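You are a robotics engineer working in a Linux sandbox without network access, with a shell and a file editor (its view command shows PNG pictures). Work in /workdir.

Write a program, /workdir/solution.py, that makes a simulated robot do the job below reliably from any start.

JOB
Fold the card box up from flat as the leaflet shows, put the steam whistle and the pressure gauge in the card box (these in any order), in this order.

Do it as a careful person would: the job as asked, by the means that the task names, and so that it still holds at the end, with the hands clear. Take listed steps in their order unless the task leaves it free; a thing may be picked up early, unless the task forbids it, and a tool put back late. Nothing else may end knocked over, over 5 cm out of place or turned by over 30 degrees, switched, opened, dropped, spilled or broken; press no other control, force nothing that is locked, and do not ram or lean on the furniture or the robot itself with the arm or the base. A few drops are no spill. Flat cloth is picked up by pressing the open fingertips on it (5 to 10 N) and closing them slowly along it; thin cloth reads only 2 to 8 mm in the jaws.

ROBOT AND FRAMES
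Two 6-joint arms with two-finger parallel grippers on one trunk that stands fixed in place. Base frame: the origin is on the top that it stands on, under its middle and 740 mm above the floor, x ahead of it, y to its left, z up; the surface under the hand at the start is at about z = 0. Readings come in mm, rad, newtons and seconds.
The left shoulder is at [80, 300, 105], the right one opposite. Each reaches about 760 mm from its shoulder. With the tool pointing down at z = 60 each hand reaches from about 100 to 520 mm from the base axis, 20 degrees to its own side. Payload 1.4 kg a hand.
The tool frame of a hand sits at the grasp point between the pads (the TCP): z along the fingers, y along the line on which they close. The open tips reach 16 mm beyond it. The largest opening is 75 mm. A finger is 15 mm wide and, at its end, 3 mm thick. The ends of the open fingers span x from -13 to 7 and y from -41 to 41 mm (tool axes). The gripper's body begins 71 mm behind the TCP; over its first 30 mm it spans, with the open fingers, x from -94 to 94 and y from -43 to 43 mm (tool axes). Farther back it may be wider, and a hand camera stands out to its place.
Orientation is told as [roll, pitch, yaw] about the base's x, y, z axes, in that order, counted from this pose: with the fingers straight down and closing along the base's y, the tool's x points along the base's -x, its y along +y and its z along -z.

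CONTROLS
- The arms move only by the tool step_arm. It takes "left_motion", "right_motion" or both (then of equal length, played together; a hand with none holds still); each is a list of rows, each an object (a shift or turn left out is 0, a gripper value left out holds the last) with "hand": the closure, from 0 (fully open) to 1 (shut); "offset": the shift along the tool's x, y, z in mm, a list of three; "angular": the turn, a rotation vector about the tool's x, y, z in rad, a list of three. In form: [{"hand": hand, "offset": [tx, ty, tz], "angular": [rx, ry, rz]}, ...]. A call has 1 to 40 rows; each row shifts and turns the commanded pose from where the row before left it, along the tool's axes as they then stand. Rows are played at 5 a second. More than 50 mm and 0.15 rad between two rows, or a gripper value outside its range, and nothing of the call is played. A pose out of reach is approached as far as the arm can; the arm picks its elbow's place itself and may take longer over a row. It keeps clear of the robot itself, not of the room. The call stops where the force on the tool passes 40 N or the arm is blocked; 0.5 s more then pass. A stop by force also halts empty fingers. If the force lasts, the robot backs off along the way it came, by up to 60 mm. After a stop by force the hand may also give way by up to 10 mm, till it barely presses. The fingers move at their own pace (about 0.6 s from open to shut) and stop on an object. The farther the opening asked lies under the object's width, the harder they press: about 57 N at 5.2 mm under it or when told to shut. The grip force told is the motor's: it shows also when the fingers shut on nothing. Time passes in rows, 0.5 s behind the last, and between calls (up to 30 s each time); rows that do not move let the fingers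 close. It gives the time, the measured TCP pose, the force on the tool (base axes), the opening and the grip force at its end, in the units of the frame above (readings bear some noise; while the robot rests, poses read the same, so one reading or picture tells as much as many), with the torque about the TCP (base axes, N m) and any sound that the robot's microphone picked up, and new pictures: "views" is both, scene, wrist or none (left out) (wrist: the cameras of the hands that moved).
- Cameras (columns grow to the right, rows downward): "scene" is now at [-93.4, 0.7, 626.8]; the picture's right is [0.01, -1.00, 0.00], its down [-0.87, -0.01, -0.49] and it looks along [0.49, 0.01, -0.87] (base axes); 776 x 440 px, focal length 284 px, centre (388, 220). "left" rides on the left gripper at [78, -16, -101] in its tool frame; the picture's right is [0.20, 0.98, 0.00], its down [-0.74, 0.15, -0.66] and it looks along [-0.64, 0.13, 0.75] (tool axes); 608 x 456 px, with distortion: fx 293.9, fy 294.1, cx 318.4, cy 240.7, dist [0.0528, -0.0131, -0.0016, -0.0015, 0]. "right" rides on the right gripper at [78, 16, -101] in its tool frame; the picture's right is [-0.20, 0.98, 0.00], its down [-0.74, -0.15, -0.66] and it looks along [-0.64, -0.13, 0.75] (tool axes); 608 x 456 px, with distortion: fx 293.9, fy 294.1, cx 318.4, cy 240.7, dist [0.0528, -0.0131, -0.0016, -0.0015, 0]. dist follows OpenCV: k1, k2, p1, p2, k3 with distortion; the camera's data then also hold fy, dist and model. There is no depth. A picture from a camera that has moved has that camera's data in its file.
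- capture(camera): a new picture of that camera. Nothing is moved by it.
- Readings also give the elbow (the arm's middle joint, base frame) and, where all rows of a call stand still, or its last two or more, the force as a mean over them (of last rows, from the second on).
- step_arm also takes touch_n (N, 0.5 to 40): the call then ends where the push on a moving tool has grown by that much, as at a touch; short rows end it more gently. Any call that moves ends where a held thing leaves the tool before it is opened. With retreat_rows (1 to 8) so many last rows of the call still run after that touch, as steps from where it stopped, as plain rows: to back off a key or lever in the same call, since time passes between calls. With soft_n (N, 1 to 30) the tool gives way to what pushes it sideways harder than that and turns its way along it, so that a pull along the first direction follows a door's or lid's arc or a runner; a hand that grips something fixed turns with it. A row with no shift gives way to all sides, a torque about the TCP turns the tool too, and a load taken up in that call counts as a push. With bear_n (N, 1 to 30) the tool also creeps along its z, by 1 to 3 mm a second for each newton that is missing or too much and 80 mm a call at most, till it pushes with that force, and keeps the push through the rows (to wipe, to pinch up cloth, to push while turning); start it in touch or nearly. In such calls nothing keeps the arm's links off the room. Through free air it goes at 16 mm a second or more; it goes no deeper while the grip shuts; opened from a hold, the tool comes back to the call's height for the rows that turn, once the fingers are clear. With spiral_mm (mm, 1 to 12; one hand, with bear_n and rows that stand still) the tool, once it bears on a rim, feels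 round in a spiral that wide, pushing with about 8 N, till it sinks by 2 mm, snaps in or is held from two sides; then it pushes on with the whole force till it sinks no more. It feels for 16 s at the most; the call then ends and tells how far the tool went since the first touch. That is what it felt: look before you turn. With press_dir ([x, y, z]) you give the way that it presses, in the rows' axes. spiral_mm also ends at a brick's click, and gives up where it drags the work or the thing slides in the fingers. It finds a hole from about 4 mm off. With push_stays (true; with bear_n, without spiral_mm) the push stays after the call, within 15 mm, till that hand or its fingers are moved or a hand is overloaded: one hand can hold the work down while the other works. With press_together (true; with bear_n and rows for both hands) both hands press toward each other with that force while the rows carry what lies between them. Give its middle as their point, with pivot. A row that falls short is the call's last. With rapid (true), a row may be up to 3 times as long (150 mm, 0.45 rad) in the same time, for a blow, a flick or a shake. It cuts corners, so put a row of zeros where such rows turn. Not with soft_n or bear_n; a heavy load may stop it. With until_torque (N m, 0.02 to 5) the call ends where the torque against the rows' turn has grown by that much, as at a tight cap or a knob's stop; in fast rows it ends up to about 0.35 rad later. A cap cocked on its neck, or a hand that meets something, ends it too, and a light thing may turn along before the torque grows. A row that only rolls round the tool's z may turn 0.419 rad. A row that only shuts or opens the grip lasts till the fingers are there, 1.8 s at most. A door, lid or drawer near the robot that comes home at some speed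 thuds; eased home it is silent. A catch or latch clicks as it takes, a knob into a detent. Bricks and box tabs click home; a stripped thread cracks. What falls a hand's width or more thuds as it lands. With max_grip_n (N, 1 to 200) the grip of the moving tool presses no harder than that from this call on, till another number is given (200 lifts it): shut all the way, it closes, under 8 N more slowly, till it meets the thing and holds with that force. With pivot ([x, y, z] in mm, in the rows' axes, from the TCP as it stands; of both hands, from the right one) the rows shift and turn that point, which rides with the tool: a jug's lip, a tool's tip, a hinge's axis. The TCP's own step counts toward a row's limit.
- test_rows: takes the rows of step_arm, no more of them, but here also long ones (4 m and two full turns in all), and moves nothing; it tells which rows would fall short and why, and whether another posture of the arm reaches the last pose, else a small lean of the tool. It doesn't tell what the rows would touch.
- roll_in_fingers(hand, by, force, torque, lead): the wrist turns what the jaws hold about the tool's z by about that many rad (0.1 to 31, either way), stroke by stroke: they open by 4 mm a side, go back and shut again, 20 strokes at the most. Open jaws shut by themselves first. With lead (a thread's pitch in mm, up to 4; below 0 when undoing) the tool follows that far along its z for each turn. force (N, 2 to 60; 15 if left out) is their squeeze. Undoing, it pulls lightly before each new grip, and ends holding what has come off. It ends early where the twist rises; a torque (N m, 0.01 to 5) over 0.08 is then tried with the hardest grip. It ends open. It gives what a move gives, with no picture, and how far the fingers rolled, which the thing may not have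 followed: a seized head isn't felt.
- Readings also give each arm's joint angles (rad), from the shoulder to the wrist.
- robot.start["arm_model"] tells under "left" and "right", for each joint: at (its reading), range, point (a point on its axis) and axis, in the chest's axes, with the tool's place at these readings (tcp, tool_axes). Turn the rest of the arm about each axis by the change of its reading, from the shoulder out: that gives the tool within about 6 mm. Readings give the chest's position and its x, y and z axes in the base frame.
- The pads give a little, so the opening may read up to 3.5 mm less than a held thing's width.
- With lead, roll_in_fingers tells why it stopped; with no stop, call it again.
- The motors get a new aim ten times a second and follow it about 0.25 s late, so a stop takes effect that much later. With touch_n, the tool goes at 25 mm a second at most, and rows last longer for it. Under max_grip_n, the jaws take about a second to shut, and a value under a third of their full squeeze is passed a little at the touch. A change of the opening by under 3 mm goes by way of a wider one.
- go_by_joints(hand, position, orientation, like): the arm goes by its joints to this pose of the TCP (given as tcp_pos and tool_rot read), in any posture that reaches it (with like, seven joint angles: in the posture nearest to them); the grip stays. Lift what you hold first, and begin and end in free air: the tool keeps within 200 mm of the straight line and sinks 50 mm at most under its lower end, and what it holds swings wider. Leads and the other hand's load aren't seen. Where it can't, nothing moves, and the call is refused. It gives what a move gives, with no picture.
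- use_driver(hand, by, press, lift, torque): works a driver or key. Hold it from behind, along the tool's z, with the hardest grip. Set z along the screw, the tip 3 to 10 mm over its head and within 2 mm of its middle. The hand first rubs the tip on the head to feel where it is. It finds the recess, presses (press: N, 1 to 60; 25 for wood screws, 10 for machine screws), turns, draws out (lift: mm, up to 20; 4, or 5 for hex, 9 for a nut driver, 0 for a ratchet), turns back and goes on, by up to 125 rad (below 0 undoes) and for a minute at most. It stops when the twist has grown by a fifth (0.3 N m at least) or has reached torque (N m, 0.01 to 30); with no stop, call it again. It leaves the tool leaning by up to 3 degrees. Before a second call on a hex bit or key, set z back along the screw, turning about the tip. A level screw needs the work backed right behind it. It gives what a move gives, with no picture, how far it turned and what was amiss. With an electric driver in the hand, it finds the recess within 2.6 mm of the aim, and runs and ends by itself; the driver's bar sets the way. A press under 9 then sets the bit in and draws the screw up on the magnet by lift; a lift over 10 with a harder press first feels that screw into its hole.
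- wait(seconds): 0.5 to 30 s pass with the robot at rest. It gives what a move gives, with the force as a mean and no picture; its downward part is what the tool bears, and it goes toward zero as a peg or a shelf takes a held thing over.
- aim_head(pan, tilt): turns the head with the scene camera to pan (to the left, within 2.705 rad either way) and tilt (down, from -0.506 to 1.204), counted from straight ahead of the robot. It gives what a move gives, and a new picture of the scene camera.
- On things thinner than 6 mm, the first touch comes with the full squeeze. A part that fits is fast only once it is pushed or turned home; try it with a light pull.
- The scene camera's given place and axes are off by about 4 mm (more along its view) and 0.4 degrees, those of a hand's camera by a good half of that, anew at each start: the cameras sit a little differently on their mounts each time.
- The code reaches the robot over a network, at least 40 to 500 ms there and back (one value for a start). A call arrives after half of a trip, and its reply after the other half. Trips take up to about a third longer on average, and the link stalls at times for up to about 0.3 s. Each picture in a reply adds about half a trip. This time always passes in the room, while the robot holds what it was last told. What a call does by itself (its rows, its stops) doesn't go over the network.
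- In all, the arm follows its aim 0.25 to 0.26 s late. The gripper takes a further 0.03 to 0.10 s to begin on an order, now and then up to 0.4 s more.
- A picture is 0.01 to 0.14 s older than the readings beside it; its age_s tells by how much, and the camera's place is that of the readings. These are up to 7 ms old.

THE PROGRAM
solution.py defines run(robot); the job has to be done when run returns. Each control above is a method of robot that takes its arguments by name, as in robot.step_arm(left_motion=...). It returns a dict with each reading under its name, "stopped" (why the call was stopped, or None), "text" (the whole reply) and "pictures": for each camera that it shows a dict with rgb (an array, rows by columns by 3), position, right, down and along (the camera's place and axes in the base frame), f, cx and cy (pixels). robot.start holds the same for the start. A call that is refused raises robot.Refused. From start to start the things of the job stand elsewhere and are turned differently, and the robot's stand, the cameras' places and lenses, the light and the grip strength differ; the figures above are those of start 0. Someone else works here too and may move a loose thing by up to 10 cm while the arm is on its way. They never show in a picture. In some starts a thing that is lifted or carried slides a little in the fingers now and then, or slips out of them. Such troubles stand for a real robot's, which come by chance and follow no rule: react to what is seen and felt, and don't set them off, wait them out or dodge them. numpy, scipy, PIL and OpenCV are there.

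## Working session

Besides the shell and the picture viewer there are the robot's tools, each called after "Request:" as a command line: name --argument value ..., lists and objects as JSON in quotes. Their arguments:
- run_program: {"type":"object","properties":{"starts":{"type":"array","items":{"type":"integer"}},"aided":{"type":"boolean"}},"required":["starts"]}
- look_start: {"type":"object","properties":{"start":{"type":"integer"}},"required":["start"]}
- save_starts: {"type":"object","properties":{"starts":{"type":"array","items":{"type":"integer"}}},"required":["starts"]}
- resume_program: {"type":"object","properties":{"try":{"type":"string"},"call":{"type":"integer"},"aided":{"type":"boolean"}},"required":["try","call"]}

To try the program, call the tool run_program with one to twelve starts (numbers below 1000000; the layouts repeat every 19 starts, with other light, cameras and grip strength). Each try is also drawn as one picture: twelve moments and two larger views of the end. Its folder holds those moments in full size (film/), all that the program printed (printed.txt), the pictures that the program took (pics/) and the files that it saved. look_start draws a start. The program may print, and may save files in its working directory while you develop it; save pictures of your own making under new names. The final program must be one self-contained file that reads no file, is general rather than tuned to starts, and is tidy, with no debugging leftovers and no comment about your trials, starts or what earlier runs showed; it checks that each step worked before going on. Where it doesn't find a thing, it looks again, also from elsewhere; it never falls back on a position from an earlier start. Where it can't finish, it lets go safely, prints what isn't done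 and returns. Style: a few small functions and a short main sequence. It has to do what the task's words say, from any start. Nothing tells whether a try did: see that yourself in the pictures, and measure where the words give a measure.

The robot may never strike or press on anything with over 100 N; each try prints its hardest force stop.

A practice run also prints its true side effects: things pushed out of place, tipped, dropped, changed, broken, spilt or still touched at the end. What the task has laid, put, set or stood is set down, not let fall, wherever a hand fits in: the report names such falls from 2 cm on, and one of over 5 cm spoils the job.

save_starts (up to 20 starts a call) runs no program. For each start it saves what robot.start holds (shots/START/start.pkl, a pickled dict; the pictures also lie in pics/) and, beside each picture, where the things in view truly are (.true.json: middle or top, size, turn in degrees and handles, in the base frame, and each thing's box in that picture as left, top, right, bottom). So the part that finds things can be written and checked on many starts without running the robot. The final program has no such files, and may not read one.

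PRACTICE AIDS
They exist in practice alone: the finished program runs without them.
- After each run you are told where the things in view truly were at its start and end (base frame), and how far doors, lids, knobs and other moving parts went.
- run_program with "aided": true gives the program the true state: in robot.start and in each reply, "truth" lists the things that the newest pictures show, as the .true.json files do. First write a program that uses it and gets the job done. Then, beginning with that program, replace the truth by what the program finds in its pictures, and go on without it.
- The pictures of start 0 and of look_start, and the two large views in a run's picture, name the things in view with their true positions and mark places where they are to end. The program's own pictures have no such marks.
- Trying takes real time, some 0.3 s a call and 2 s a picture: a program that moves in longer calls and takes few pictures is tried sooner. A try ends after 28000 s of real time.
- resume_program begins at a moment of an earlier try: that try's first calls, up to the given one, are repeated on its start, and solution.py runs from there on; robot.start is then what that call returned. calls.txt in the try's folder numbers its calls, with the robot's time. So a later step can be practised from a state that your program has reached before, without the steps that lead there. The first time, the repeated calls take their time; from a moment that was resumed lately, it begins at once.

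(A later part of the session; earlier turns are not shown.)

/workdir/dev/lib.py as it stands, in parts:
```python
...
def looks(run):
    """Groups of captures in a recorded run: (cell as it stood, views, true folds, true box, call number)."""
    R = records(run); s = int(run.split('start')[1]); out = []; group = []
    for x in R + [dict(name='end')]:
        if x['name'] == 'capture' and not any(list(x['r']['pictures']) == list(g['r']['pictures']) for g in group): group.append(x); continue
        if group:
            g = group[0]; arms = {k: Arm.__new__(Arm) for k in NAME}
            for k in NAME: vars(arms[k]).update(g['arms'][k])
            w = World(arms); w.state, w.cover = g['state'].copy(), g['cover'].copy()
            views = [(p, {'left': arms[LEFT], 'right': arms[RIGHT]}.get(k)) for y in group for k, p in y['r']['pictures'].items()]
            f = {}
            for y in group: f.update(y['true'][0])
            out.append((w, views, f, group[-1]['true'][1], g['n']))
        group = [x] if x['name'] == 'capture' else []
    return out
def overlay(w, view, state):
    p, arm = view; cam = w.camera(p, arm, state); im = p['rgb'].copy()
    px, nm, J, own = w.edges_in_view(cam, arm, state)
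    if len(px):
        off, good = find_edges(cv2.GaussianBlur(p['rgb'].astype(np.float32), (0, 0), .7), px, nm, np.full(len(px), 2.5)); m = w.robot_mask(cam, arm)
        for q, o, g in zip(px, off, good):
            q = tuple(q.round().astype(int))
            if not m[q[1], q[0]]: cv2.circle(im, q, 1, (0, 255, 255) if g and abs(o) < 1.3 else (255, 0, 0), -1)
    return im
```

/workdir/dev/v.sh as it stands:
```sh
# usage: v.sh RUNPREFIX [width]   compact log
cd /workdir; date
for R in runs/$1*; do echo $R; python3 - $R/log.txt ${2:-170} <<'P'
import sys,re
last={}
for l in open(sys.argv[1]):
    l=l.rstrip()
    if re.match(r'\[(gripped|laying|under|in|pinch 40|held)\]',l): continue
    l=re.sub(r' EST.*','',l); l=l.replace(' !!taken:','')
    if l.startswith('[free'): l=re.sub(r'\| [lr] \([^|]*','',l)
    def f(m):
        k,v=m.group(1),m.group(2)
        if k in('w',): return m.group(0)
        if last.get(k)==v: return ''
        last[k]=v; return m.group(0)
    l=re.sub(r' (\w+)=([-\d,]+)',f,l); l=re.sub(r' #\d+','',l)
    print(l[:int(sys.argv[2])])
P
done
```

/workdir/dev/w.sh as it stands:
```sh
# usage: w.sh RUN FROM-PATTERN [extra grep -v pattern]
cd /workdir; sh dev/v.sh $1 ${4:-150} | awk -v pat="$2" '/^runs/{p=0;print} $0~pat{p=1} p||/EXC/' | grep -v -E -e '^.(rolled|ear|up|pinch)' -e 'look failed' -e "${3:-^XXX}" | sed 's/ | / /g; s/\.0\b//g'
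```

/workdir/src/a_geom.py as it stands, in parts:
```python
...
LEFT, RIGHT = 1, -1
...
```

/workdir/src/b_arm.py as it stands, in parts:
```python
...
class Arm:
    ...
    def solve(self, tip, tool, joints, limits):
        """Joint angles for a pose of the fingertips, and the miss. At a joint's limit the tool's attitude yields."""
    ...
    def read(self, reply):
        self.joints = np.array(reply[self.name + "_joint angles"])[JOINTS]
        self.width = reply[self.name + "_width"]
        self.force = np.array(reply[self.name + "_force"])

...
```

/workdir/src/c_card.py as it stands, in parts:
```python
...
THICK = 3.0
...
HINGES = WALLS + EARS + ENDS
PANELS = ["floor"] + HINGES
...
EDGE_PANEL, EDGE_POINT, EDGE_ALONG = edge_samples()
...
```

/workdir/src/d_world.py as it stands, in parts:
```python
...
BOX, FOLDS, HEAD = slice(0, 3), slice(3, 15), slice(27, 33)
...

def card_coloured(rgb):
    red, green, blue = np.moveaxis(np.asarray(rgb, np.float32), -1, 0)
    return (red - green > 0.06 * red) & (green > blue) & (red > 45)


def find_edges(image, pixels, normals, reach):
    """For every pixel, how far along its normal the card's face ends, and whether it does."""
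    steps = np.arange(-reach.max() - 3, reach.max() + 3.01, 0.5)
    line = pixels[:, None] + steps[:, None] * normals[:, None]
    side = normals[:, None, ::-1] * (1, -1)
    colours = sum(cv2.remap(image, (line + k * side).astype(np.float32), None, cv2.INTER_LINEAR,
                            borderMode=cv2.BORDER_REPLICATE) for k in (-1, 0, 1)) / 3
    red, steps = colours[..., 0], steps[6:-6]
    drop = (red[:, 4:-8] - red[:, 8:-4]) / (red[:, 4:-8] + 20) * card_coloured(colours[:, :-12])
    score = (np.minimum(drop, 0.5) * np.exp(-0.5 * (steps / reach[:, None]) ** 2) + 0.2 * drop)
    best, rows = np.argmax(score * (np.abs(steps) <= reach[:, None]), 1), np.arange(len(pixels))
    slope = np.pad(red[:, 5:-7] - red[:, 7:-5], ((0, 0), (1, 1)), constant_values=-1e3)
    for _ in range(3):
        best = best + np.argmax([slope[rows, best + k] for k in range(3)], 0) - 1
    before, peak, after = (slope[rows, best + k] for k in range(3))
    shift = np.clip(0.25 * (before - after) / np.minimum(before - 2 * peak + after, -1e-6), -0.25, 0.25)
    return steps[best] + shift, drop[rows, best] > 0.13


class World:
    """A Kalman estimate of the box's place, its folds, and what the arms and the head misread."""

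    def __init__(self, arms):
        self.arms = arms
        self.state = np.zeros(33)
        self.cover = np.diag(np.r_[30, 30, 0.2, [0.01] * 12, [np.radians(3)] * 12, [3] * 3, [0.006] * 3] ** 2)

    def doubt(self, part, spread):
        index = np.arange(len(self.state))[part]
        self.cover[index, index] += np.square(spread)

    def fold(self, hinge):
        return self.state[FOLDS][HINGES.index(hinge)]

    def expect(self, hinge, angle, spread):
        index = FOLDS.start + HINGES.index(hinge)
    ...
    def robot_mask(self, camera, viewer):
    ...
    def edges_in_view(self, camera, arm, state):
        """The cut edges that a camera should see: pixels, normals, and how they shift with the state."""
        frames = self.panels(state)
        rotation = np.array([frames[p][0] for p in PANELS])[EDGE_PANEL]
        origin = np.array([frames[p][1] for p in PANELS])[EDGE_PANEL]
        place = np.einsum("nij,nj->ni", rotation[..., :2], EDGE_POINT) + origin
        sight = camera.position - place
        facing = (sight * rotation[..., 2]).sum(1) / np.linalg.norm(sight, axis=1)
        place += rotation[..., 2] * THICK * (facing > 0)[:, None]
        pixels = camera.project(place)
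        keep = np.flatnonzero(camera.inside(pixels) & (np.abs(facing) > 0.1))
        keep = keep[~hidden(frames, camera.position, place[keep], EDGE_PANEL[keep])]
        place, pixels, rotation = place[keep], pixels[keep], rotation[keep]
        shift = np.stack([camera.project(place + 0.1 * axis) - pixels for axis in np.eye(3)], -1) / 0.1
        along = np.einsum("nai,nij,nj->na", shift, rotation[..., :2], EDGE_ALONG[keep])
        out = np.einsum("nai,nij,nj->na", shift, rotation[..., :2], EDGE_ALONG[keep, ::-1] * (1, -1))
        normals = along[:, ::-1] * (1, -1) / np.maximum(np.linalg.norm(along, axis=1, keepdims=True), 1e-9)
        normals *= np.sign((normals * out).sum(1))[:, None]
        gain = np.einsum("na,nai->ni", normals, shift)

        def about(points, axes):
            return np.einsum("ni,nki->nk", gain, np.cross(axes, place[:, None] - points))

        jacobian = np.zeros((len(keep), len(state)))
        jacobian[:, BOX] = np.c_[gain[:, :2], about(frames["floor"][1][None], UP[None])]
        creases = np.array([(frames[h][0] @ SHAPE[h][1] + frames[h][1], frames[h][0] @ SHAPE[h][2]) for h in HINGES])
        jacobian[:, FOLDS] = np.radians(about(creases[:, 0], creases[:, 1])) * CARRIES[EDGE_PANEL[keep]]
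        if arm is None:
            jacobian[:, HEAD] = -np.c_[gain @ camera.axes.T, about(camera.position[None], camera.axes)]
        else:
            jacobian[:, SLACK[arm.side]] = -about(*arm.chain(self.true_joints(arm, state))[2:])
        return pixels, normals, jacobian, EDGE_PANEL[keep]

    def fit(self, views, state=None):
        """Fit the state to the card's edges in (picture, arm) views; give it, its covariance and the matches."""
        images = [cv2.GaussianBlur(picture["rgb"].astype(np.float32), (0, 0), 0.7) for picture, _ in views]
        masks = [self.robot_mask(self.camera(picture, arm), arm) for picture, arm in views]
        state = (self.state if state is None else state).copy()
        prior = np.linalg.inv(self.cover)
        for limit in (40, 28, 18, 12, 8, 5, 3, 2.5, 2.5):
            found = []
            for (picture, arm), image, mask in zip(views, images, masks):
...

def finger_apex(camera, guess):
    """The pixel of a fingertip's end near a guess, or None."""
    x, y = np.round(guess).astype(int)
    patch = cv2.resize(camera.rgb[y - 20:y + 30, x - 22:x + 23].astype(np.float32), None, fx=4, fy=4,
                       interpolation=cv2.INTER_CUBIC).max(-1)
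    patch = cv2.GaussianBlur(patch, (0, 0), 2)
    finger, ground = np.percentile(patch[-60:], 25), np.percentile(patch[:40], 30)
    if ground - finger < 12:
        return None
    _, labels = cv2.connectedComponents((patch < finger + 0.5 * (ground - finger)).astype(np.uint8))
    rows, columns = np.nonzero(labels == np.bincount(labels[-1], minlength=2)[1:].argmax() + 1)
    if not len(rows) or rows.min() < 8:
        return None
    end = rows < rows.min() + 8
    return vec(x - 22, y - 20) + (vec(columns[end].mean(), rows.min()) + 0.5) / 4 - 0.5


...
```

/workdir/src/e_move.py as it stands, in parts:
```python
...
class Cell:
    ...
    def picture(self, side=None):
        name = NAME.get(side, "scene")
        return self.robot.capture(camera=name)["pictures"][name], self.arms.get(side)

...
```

View /tmp/m.png

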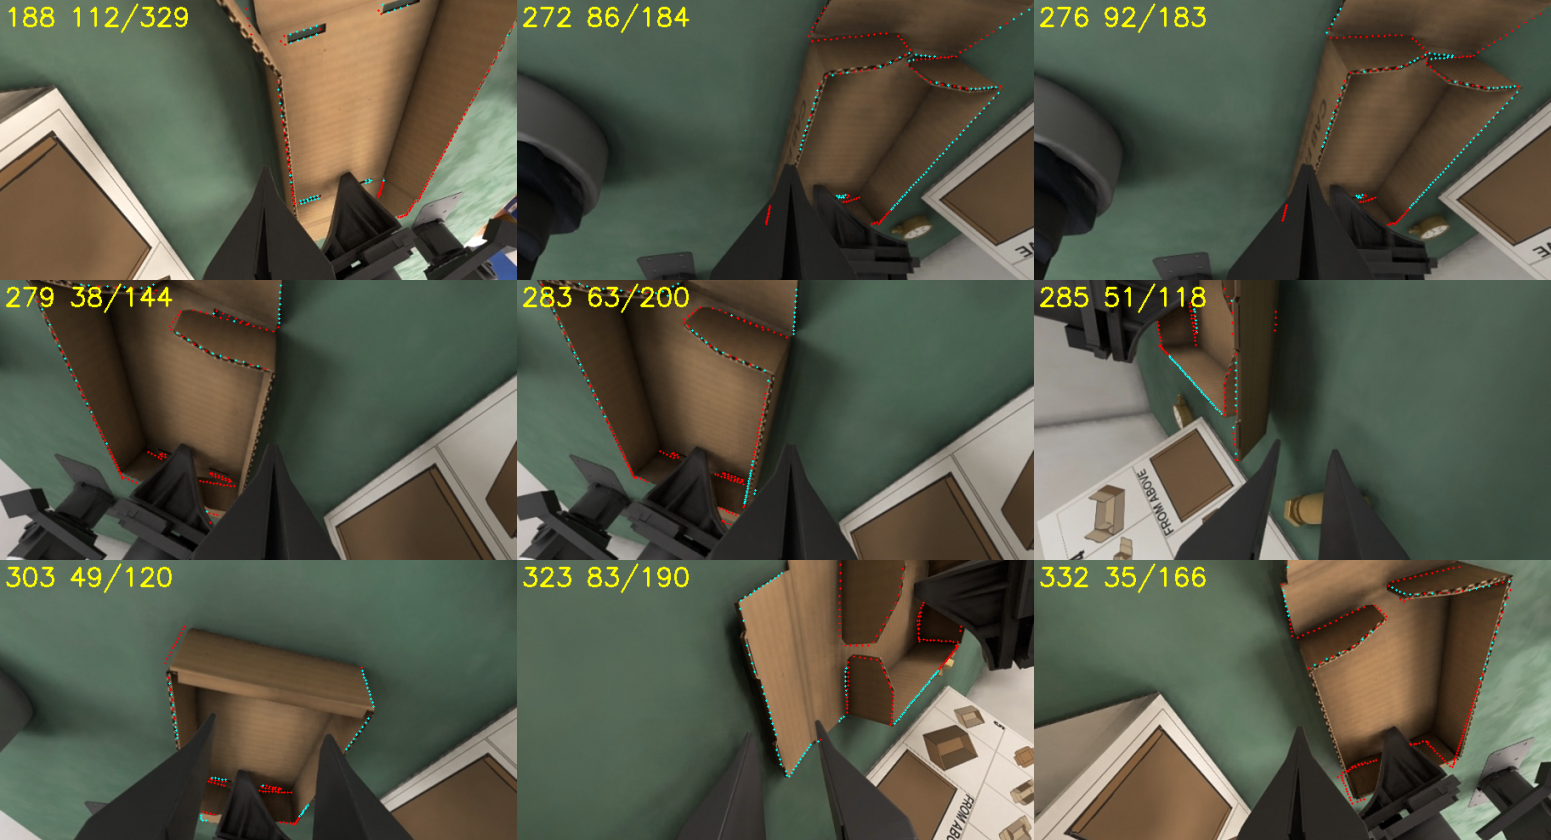

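```bash
cd /workdir && cp -r src /tmp/src_bak1 && python3 - <<'P'
import re
s=open('src/d_world.py').read()
old=s[s.index("def card_coloured"):s.index("class World")]
new='''def card_coloured(rgb):
    red, green, blue = np.moveaxis(np.asarray(rgb, np.float32), -1, 0)
    return (red - green > 0.06 * red) & (green > blue) & (red > 30)


def table_coloured(rgb):
    red, green, blue = np.moveaxis(np.asarray(rgb, np.float32), -1, 0)
    return (green - red > 0.025 * green) & (green - blue > -0.02 * green) & (green - np.minimum(red, blue) > 0.09 * green + 1)


def steepest_fall(values, strength, steps, reach):
    """Along each line of values: the place of the strongest fall within reach, and its strength."""
    score = np.minimum(strength, 0.5) * np.exp(-0.5 * (steps / reach[:, None]) ** 2) + 0.2 * strength
    best, rows = np.argmax(score * (np.abs(steps) <= reach[:, None]), 1), np.arange(len(values))
    slope = np.pad(values[:, 5:-7] - values[:, 7:-5], ((0, 0), (1, 1)), constant_values=-1e3)
    for _ in range(3):
        best = best + np.argmax([slope[rows, best + k] for k in range(3)], 0) - 1
    before, peak, after = (slope[rows, best + k] for k in range(3))
    shift = np.clip(0.25 * (before - after) / np.minimum(before - 2 * peak + after, -1e-6), -0.25, 0.25)
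    return steps[best] + shift, strength[rows, best] > 0.13


def find_edges(image, pixels, normals, rims, reach):
    """For every pixel, how far along its normal the card's face darkens and the table begins, and whether they do."""
    steps = np.arange(-reach.max() - 3, reach.max() + 3.01, 0.5)
    side = normals[:, None, ::-1] * (1, -1)

    def colours(shift):
        line = pixels[:, None] + (steps + shift[:, None])[..., None] * normals[:, None]
        return sum(cv2.remap(image, (line + k * side).astype(np.float32), None, cv2.INTER_LINEAR,
                             borderMode=cv2.BORDER_REPLICATE) for k in (-1, 0, 1)) / 3

    face, rim = colours(0 * rims), colours(rims)
    red, warmth = face[..., 0], rim[..., 0] - rim[..., 1]
    darkening = (red[:, 4:-8] - red[:, 8:-4]) / (red[:, 4:-8] + 20) * card_coloured(face[:, :-12])
    greening = (warmth[:, 4:-8] - warmth[:, 8:-4]) / (warmth[:, :-12] - warmth[:, 12:] + 10).clip(10)
    greening *= card_coloured(rim[:, :-12]) & table_coloured(rim[:, 12:])
    return np.swapaxes([steepest_fall(values, strength, steps[6:-6], reach)
                        for values, strength in ((red, darkening), (warmth, greening))], 0, 1)


'''
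s=s.replace(old,new)
s=s.replace('''        place += rotation[..., 2] * THICK * (facing > 0)[:, None]
''','''        place += rotation[..., 2] * THICK * (facing > 0)[:, None]
        back = place - rotation[..., 2] * THICK * np.sign(facing)[:, None]
''')
s=s.replace('''        gain = np.einsum("na,nai->ni", normals, shift)
''','''        gain = np.einsum("na,nai->ni", normals, shift)
        rims = np.maximum((gain * (back[keep] - place)).sum(1), 0)
''')
s=s.replace("return pixels, normals, jacobian, EDGE_PANEL[keep]","return pixels, normals, rims, jacobian, EDGE_PANEL[keep]")
old=s[s.index("    def fit(self"):s.index("def finger_apex")]
new='''    def fit(self, views, state, limits=(40, 28, 18, 12, 8, 5, 3, 2.5, 2.5)):
        """Fit a state to the card's edges in the views. Gives it, its covariance, and the edges matched and in sight."""
        state, prior = state.copy(), np.linalg.inv(self.cover)
        for limit in limits:
            found = []
            for view in views:
                camera = self.camera(view.picture, view.arm, state)
                pixels, normals, rims, jacobian, owners = self.edges_in_view(camera, view.arm, state)
                if len(pixels):
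                    reach = np.clip(2.5 * np.sqrt(((jacobian @ self.cover) * jacobian).sum(1)), 2.5, limit)
                    offset, good = find_edges(view.image, pixels, normals, rims, reach)
                    good = (good > 0) & view.clear(pixels + normals * offset[..., None])
                    found.append((offset.T, good.T, jacobian, reach[:, None] / 4 + (0, 0.4), owners, view.clear(pixels)))
            if not found:
                return state, self.cover, np.zeros(len(PANELS)), np.zeros(len(PANELS))
            offset, good, jacobian, scale, owners, clear = (np.concatenate(part) for part in zip(*found))
            step = np.zeros(len(state))
            for _ in range(6):
                weight = good / (scale ** 2 + (offset - (jacobian @ step)[:, None]) ** 2) / 4
                information = prior + (jacobian.T * weight.sum(1)) @ jacobian
                step = np.linalg.solve(information, jacobian.T @ (weight * offset).sum(1) + prior @ (self.state - state))
            state += step
        matched = (good & (np.abs(offset - (jacobian @ step)[:, None]) < (1.3, 1.8))).any(1)
        return (state, np.linalg.inv(information), np.bincount(owners[matched & clear], minlength=len(PANELS)),
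                np.bincount(owners[clear], minlength=len(PANELS)))


class View:
    """A picture, the arm whose hand took it (None: the head), and where the robot does not hide the room in it."""

    def __init__(self, world, picture, arm):
        self.picture, self.arm = picture, arm
        self.image = cv2.GaussianBlur(picture["rgb"].astype(np.float32), (0, 0), 0.7)
        self.open = np.pad(world.robot_mask(world.camera(picture, arm), arm)[4:-4, 4:-4] == 0, 4)

    def at(self, layer, pixels):
        column, row = np.moveaxis(np.clip(pixels + 0.5, 0, np.array(layer.shape[1::-1]) - 1).astype(int), -1, 0)
        return layer[row, column]

    def clear(self, pixels):
        return self.at(self.open, pixels)


'''
s=s.replace(old,new)
open('src/d_world.py','w').write(s)
l=open('dev/lib.py').read()
l=l.replace("views = [(p, {'left': arms[LEFT], 'right': arms[RIGHT]}.get(k)) for","views = [View(w, p, {'left': arms[LEFT], 'right': arms[RIGHT]}.get(k)) for")
l=l[:l.index("def overlay")]+'''def overlay(w, view, state):
    p, arm = view.picture, view.arm; cam = w.camera(p, arm, state); im = p['rgb'].copy()
    px, nm, rims, J, own = w.edges_in_view(cam, arm, state)
    if len(px):
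        off, good = find_edges(view.image, px, nm, rims, np.full(len(px), 2.5))
        for q, o, g, c in zip(px, off.T, good.T, view.clear(px)):
            if c: cv2.circle(im, tuple(q.round().astype(int)), 1, (0, 255, 255) if g[0] and abs(o[0]) < 1.3 else (255, 255, 0) if g[1] and abs(o[1]) < 1.8 else (255, 0, 0), -1)
    return im
def short(h): return {'wall': lambda: 'NF'[h[1] > 0], 'ear': lambda: 'e' + 'nf'[h[1] > 0] + 'rl'[h[2] > 0]}.get(h[0], lambda: h[0][0] + 'rl'[h[1] > 0])()
'''
open('dev/lib.py','w').write(l)
P
cat > /tmp/ev.py <<'P'
exec(open('/workdir/dev/lib.py').read())
import sys
for run in sys.argv[1:]:
    n=bad=0; t0=time.time(); out=[]
    for w,views,f,b,k in looks(run):
        st,cv,m,e=w.fit(views,w.state); n+=1
        sd=np.sqrt(np.diag(cv))[FOLDS]; sd0=np.sqrt(np.diag(w.cover))[FOLDS]
        errs=[f'{short(h)} {w.fold(h):.0f}±{sd0[i]:.0f}>{st[FOLDS][i]:.0f}±{sd[i]:.0f} T{f[h]:.0f}' for i,h in enumerate(HINGES) if h in f and abs(st[FOLDS][i]-f[h])>6]
        if errs or m.sum()<.55*e.sum(): out.append(f"  #{k} {''.join(v.arm.name[0] if v.arm else 's' for v in views)} {m.sum()}/{e.sum()} "+'; '.join(errs))
    print(run,n,len(out),round(time.time()-t0)); print('\n'.join(out))
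P
python3 /tmp/ev.py 043_start12 043_start0
```

```text
043_start12 72 11 12
  #188 rs 193/326 F 88±5>93±1 T86; efr -35±12>-17±1 T-31
  #221 r 124/140 N 91±0>91±0 T84; enr 86±12>86±12 T79
  #254 l 132/138 enl 86±12>86±12 T78
  #256 l 99/143 efr 86±12>110±2 T87
  #260 l 119/171 efr 110±1>108±1 T87
  #300 ls 128/275 enl 82±1>81±1 T90; ol 36±1>36±1 T89; tl 7±2>7±2 T82; il 13±2>13±2 T98
  #323 r 100/191 
  #332 r 78/164 
  #336 r 85/163 
  #338 r 56/105 
  #351 rs 97/245 enr 79±0>79±0 T90; or 34±1>34±1 T90; tr 9±2>9±2 T79; ir 13±2>13±2 T100
043_start0 68 7 8
  #285 ls 135/321 ol 34±0>34±0 T90; tl 7±2>7±2 T70; il 16±2>16±2 T109
  #302 s 169/250 ol 91±1>91±1 T52; tl 70±2>67±2 T53; il 109±2>106±1 T64
  #308 r 97/180 tl 51±1>51±1 T40; il 62±1>62±1 T83
  #313 rs 142/247 or 48±8>26±1 T34; tr 14±8>14±6 T7
  #331 rs 109/257 enr 82±0>82±0 T90; tl 40±2>40±2 T51; il 83±2>83±2 T69; or 34±2>34±2 T90; tr 7±2>7±2 T82; ir 12±2>12±2 T97
  #339 s 30/63 
  #345 s 112/208 
```

```bash
cd /workdir && sh dev/w.sh 043 'MARK ears' '^.(Upright|straight|raised|free straight|free done)' 118 | cut -c1-118 | head -150
```

```text
runs/043_start0
MARK ears 243
[free] 387s enl=86 efl=89 ol=34 tl=7 il=13
[over] 423s l (-5,72,25) e(3,-5,-1) F(-1,0,1) w=37 enl=89 ol=88 tl=98 il=32
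[low] 425s l (-6,74,8) e(1,-4,-1) F(-1,-1,0) w=38 il=47
[stopped in row 4 (left hand): the held t] 426s l (-6,84,9) e(2,-3,1) F(1,-0,0) w=16 enl=90 ol=90 tl=70 il=105 box
[soft] 429s l (-6,88,8) e(1,-2,0) F(-1,4,3) w=10 il=110
[wipe] 433s l (-8,94,4) e(0,2,-4) F(1,-7,6) w=18 F=90 il=109
[hard] 435s l (-6,87,8) e(2,-1,2) F(-2,10,8) w=10 F=91 ol=91 tl=72 or=2 box=264,2,4,-88,1
[wipe] 439s l (-7,91,4) e(1,-0,-3) F(1,-7,4) w=19 F=90 ol=89 il=102 box=264,2,2,-88,0
[ease] 441s l (-7,85,4) e(1,-2,-2) F(0,3,6) w=14 enl=92 efl=92 ol=91 tl=68 il=107
[hard] 443s l (-6,87,8) e(1,0,1) F(-1,11,8) w=10 N=88 enl=90 efl=90 tl=72 il=108 box=265,2,4,-88,1
[free rolled] 447s ol=90 tl=70 il=109 box=265,2,2,-88,0
[home] 458s l (-1,90,51) e(-1,2,-1) F(0,1,11) w=60 il=108
[home] 459s l (-1,90,50) e(-1,2,-2) F(1,0,21) w=60 |
[free home] 462s |
[free] 494s enr=84 or=34 tr=7 ir=12
[over] 506s r (-4,-75,23) e(4,2,-4) F(-1,-1,3) w=35 efr=90 or=90 tr=99 ir=36
[low] 508s r (-6,-77,8) e(2,1,-1) F(-1,0,1) w=35 or=88 tr=96 ir=52
[stopped in row 4 (right hand): the held ] 510s r (-6,-87,7) e(2,1,-1) F(0,-0,0) w=16 ol=52 tl=48 il=71 or=89 tr=7
[soft] 513s r (-6,-90,8) e(2,1,0) F(-1,-4,1) w=10 ol=49 tl=51 or=91 tr=69 ir=111 box=263,4,2,-88,0
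[wipe] 517s r (-4,-93,6) e(4,1,-1) F(0,8,8) w=18 il=70 or=90 tr=70 ir=106
[hard] 519s r (-2,-88,7) e(5,2,1) F(-2,-10,6) w=10 enl=86 ol=48 il=69 or=91 tr=71 ir=109 box=264,4,2,-87,0
  SOUND [('heard', 'click, click')]
[wipe] 523s r (-5,-96,6) e(3,-3,-1) F(0,6,6) w=18 or=90 tr=82 ir=99 box=265,5,2,-87,0 !!heard:click, click CLICK
[free rolled] 527s ir=97 box=264,5,2,-87,0
[home] 535s r (-1,-89,50) e(-1,-1,-2) F(-0,-1,11) w=60 |
[home] 537s r (-1,-89,50) e(-1,-1,-2) F(-1,-2,23) w=60 |
[free home] 539s |
runs/043_start10
MARK ears 315
[free] 469s enl=90 efl=88 ol=35 tl=6 il=12
[over] 504s l (-7,78,25) e(1,1,-2) F(-0,1,2) w=37 ol=90 tl=95 il=28
[low] 506s l (-7,79,11) e(1,1,2) F(0,-0,2) w=35 tl=99 il=44
[stopped in row 5 (left hand): the held t] 507s l (-7,88,13) e(0,1,5) F(-0,-0,-1) w=19 ol=89 tl=74 il=93 box=263,-
[soft] 511s l (-7,91,10) e(0,1,2) F(-1,4,3) w=10 ol=90 tl=69 il=111
[wipe] 515s l (-8,94,6) e(-0,-2,-2) F(1,-7,6) w=19 ol=89 tl=73 il=98
[hard] 517s l (-7,91,6) e(0,-1,-0) F(-2,8,6) w=10 ol=91 tl=69 il=111
[wipe] 521s l (-8,94,5) e(0,-2,-2) F(-1,-6,5) w=19 ol=89 tl=73 il=100
[ease] 523s l (-7,89,-0) e(1,-2,-7) F(-1,1,4) w=15 ol=90 tl=69 il=104
[hard] 525s l (-6,91,2) e(1,-0,-4) F(-2,7,5) w=10 ol=91 tl=70 il=110 box=263,-1,3,87,1
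[free rolled] 529s enl=88 efl=88 ol=52 tl=53 il=64 box=263,-2,2,87,0
[over] 539s l (-8,76,21) e(-0,-1,-5) F(-1,-0,0) w=37 ol=84 tl=59 il=80
[low] 541s l (-8,77,6) e(-0,-1,-3) F(-1,1,-0) w=35 ol=86 tl=63 il=84
[soft] 545s l (-8,88,6) e(-0,-2,-1) F(-1,3,2) w=10 efl=90 ol=90 tl=70 il=110
[wipe] 549s l (-10,95,4) e(-2,3,-4) F(-0,-7,5) w=18 tl=69 il=109
[hard] 551s l (-9,89,7) e(-1,0,1) F(-2,9,6) w=10 ol=91 tl=72 il=108 box=263,-1,3,87,1
[stopped in row 2 (right hand): the force on the tool passed ] 552s l (-9,89,6) e(0,0,0) F(1,1,-1) w=18 ol=90 tl=7
[free recovered] 558s F=90 enl=89 efl=88 ol=52 tl=52 il=64 box=263,-3,2,87,0
[free] 584s enr=87 efr=87 or=34 tr=5 ir=16
[over] 595s r (-8,-74,22) e(-1,3,-4) F(-1,1,1) w=36 enr=89 efr=89 il=81 or=88 tr=93 ir=42
[low] 598s r (-7,-75,8) e(0,3,-1) F(-1,0,1) w=35 enr=90 efr=90 tl=43 tr=98 ir=48
[stopped in row 5 (right hand): the held ] 599s r (-7,-82,7) e(1,5,-1) F(1,1,0) w=19 ol=47 tl=48 il=66 or=89 tr=74
[soft] 603s r (-8,-87,6) e(-1,3,-1) F(-2,-2,1) w=9 N=89 ol=45 tl=50 il=64 or=90 tr=69 ir=111 box=262,0,2,87,0
[wipe] 606s r (-11,-92,5) e(-3,-1,-3) F(-0,7,4) w=19 tr=70 ir=106
[hard] 608s r (-10,-88,4) e(-2,-1,-3) F(-2,-7,4) w=11 or=91 tr=75
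  SOUND [('heard', 'click, click')]
[wipe] 612s r (-10,-94,4) e(-2,-2,-4) F(0,5,4) w=19 or=90 tr=81 ir=100 box=263,0,2,87,0 !!heard:click, click CLICK
[free rolled] 616s tr=80 ir=99 box=262,0,2,87,0
[home] 626s r (-2,-90,51) e(-2,-2,-1) F(-3,-2,12) w=60 |
[home] 628s r (-4,-90,49) e(-4,-2,-3) F(-4,1,21) w=60 box=263,0,2,87,0
[free home] 631s |
runs/043_start12
MARK ears 260
[free] 458s enl=78 efl=91 ol=36 tl=6 il=12
[over] 497s l (-3,73,26) e(5,-4,-0) F(-1,0,1) w=37 N=86 enl=89 efl=90 ol=88 tl=96 il=31
[low] 500s l (-3,73,10) e(5,-4,1) F(2,-1,10) w=37 efl=89 tl=97 il=46 box=254,-2,1,-90,0
[stopped in row 5 (left hand): the held t] 501s l (-4,82,10) e(4,-5,3) F(0,-2,0) w=19 ol=89 tl=74 il=94 box=254,-1
[soft] 505s l (-3,87,10) e(4,-4,3) F(-1,2,4) w=9 enl=90 efl=90 ol=90 tl=70 il=110
[wipe] 509s l (-4,94,5) e(4,3,-3) F(0,-7,6) w=19 il=109
[hard] 511s l (-6,87,5) e(2,1,-1) F(-1,10,7) w=11 ol=91 tl=72 il=108
  SOUND [('heard', 'click, click')]
[wipe] 515s l (-5,95,5) e(3,4,-3) F(0,-6,5) w=18 ol=90 tl=82 il=99 !!heard:click, click CLICK
[free rolled] 520s ol=89 il=98 box=255,-1,2,-90,0
[home] 533s l (-0,90,52) e(-0,2,-0) F(-1,-0,10) w=60 |
[home] 534s l (-0,90,51) e(-0,1,-1) F(-3,1,22) w=60 ol=90
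[free home] 537s ol=89
[free] 572s enr=79 efr=87 or=34 tr=9 ir=13
[over] 599s r (-4,-67,25) e(3,10,-1) F(-1,0,3) w=37 enr=89 efr=89 or=87 tr=92 ir=36
[low] 601s r (-4,-67,10) e(4,11,1) F(-1,1,2) w=35 or=88 tr=98 ir=48
[stopped in row 5 (right hand): the held ] 603s r (-4,-77,11) e(4,10,3) F(1,-0,0) w=16 enr=90 efr=90 or=89 tr=70 i
[soft] 606s r (-4,-80,10) e(4,10,3) F(-0,-1,3) w=10 or=90 tr=69 ir=111
[wipe] 610s r (-4,-82,7) e(4,2,-0) F(-0,7,6) w=18 or=89 tr=71 ir=102
  SOUND [('heard', 'click, click')]
[hard] 613s r (-5,-80,6) e(2,0,-0) F(-2,-10,6) w=12 or=91 tr=80 ir=101 !!heard:click, click CLICK
[free rolled] 617s or=90 tr=79 ir=100 box=254,-4,2,-90,0
[home] 630s r (-2,-89,52) e(-2,-1,-0) F(0,-2,15) w=60 |
[home] 631s r (-3,-91,49) e(-3,-3,-3) F(1,-2,27) w=60 |
[free home] 634s |
runs/043_start13
MARK ears 261
[free] 427s enl=83 efl=89 ol=34 tl=8 il=12
[over] 463s l (-5,76,23) e(2,-1,-4) F(-0,1,2) w=37 enl=89 efl=89 ol=88 tl=98 il=31
[low] 465s l (-6,77,10) e(2,-1,1) F(-0,1,2) w=35 enl=90 efl=90 ol=89 tl=99 il=47
[soft] 469s l (-6,87,10) e(2,-3,3) F(-1,2,5) w=14 enl=91 efl=91 ol=91 tl=70 il=103
[ease] 471s l (-5,89,8) e(2,2,2) F(-1,2,7) w=10 enl=90 efl=90 ol=90 tl=77
  SOUND [('heard', 'click, click')]
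[hard] 473s l (-5,89,9) e(2,2,3) F(-2,10,7) w=11 ol=91 tl=80 il=101 !!heard:click, click CLICK
[free rolled] 478s ol=90 tl=79 il=100
[home] 489s l (-0,89,55) e(-0,1,3) F(-1,2,23) w=60 tl=85 il=94
[home] 490s l (-2,90,50) e(-2,2,-2) F(0,2,31) w=60 tl=91 il=88
[free home] 493s ol=89
[free] 524s enr=82 efr=89 or=32 tr=9 ir=10
[over] 537s r (-6,-87,22) e(1,-10,-4) F(-0,-2,3) w=35 tr=100 ir=36
[low] 539s r (-8,-88,11) e(-0,-10,2) F(0,-3,3) w=35 ir=47
[stopped in row 5 (right hand): the held ] 540s r (-9,-100,12) e(-1,-13,4) F(0,0,-1) w=19 or=89 tr=72 ir=99 box=26
[soft] 543s r (-8,-102,11) e(-1,-12,3) F(-1,-7,3) w=11 or=90 tr=70 ir=110 box=260,1,2,90,0
  SOUND [('heard', 'click, click')]
[ease] 545s r (-7,-103,7) e(1,-0,0) F(-0,-1,6) w=10 tr=80 ir=100 !!heard:click, click CLICK
[free rolled] 550s ir=99
[home] 560s r (-3,-89,48) e(-3,-1,-4) F(-0,0,1) w=60 |
[home] 561s r (-8,-88,33) e(-8,0,-19) F(1,3,4) w=60 |
[free home] 564s |
runs/043_start3
MARK ears 267
[free] 454s enl=88 ol=34 tl=8 il=12
[over] 491s l (-5,79,25) e(3,2,-1) F(1,3,3) w=37 ol=90 tl=70 il=54
[low] 493s l (-7,82,8) e(0,4,-1) F(-1,3,1) w=35 efl=90 ol=86 tl=74 il=73
[soft] 497s l (-7,94,8) e(0,3,0) F(-1,3,1) w=10 F=90 ol=90 tl=69 il=111
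[ease] 499s l (-6,95,7) e(2,1,1) F(1,-0,8) w=10 |
[hard] 501s l (-6,94,9) e(1,-0,3) F(-2,8,7) w=10 F=91 ol=91 tl=70 il=110 box=251,-4,2,92,1
[ease] 503s l (-6,95,-0) e(1,1,-7) F(-0,-1,3) w=10 F=90 ol=90 box=251,-4,2,92,0
[wipe] 507s l (-8,102,7) e(-0,4,-1) F(0,-7,5) w=18 tl=68 il=111
[hard] 510s l (-7,94,8) e(0,0,2) F(-2,9,6) w=9 ol=91 tl=70 il=110 box=251,-4,3,92,1
[wipe] 513s l (-8,102,5) e(-0,4,-3) F(-0,-5,4) w=18 ol=90 tl=68 il=112 box=251,-4,2,92,0
[free rolled] 518s enl=88 efl=89 ol=52 tl=39 il=66
[over] 531s l (-6,77,21) e(1,-0,-6) F(-2,2,0) w=37 ol=84 tl=52 il=89
[stopped in row 5 (left hand): the held t] 533s l (-7,81,6) e(1,3,-3) F(1,-1,1) w=37 efl=89 enr=82 ol=85 tl=38 il=
[low] 535s l (-7,81,6) e(0,3,-3) F(-1,-0,0) w=35 efl=90 ol=86 tl=47 il=100 box=251,-4,2,92,0
[soft] 538s l (-8,91,6) e(-0,1,-2) F(-1,3,1) w=11 ol=91 tl=58 il=121
[ease] 541s l (-6,92,5) e(2,0,-1) F(-0,2,8) w=11 tl=59 il=120
[hard] 543s l (-7,91,8) e(0,-0,2) F(-2,9,6) w=11 tl=60 or=2 box=251,-4,3,92,1
[ease] 545s l (-6,91,5) e(2,0,-2) F(1,-0,8) w=11 ol=90 il=119 box=251,-4,2,92,0
[wipe] 548s l (-8,98,5) e(-0,3,-3) F(1,-7,6) w=19 tl=66 il=114
[hard] 551s l (-7,91,11) e(1,-1,5) F(-2,11,8) w=10 ol=91 or=3 box=252,-3,5,92,2
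[stopped in row 1 (right hand): the force on the tool passed ] 552s l (-6,90,7) e(0,0,0) F(1,-0,-1) w=18 ol=90 tl=
[free recovered] 559s N=91 enl=89 ol=82 tl=19 box=247,16,42,93,14
[stopped in row 8 (left hand): the held t] 564s r (37,-309,108) e(1,-0,-2) F(-0,1,0) w=0 efr=87 ol=73 tl=38 il=86 
[stopped in row 4 (left hand): the held t] 567s l (-5,68,94) e(1,3,11) F(1,1,0) w=0 enl=88 ol=54 il=70 or=2 box=24
[stopped in row 11 (left hand): the force on the tool passed ] 572s r (283,-386,109) e(0,0,0) F(0,-0,0) w=0 N=92 F
[free recovered] 575s enl=88 efl=91 ol=52 tl=10 il=70 box=240,175,2,61,0
runs/043_start9
MARK ears 267
[free] 436s enl=89 efl=91 ol=34 tl=9 il=12
[over] 473s l (-6,79,22) e(2,2,-4) F(1,2,1) w=36 ol=89 tl=75 il=56
[low] 474s l (-7,80,8) e(1,3,-1) F(-0,1,1) w=35 ol=90 tl=93 il=53
[stopped in row 5 (left hand): the held t] 476s l (-7,93,10) e(1,6,3) F(0,-0,-1) w=16 efl=90 enr=84 ol=89 tl=71 il
[soft] 479s l (-6,95,10) e(1,5,2) F(-2,6,3) w=10 ol=91 tl=69 il=111
[ease] 481s l (-5,96,10) e(2,1,3) F(2,1,11) w=10 ol=90 box=252,-5,2,-90,0
[hard] 483s l (-6,95,9) e(1,-0,3) F(-3,7,9) w=10 ol=91 tl=70 il=110
```

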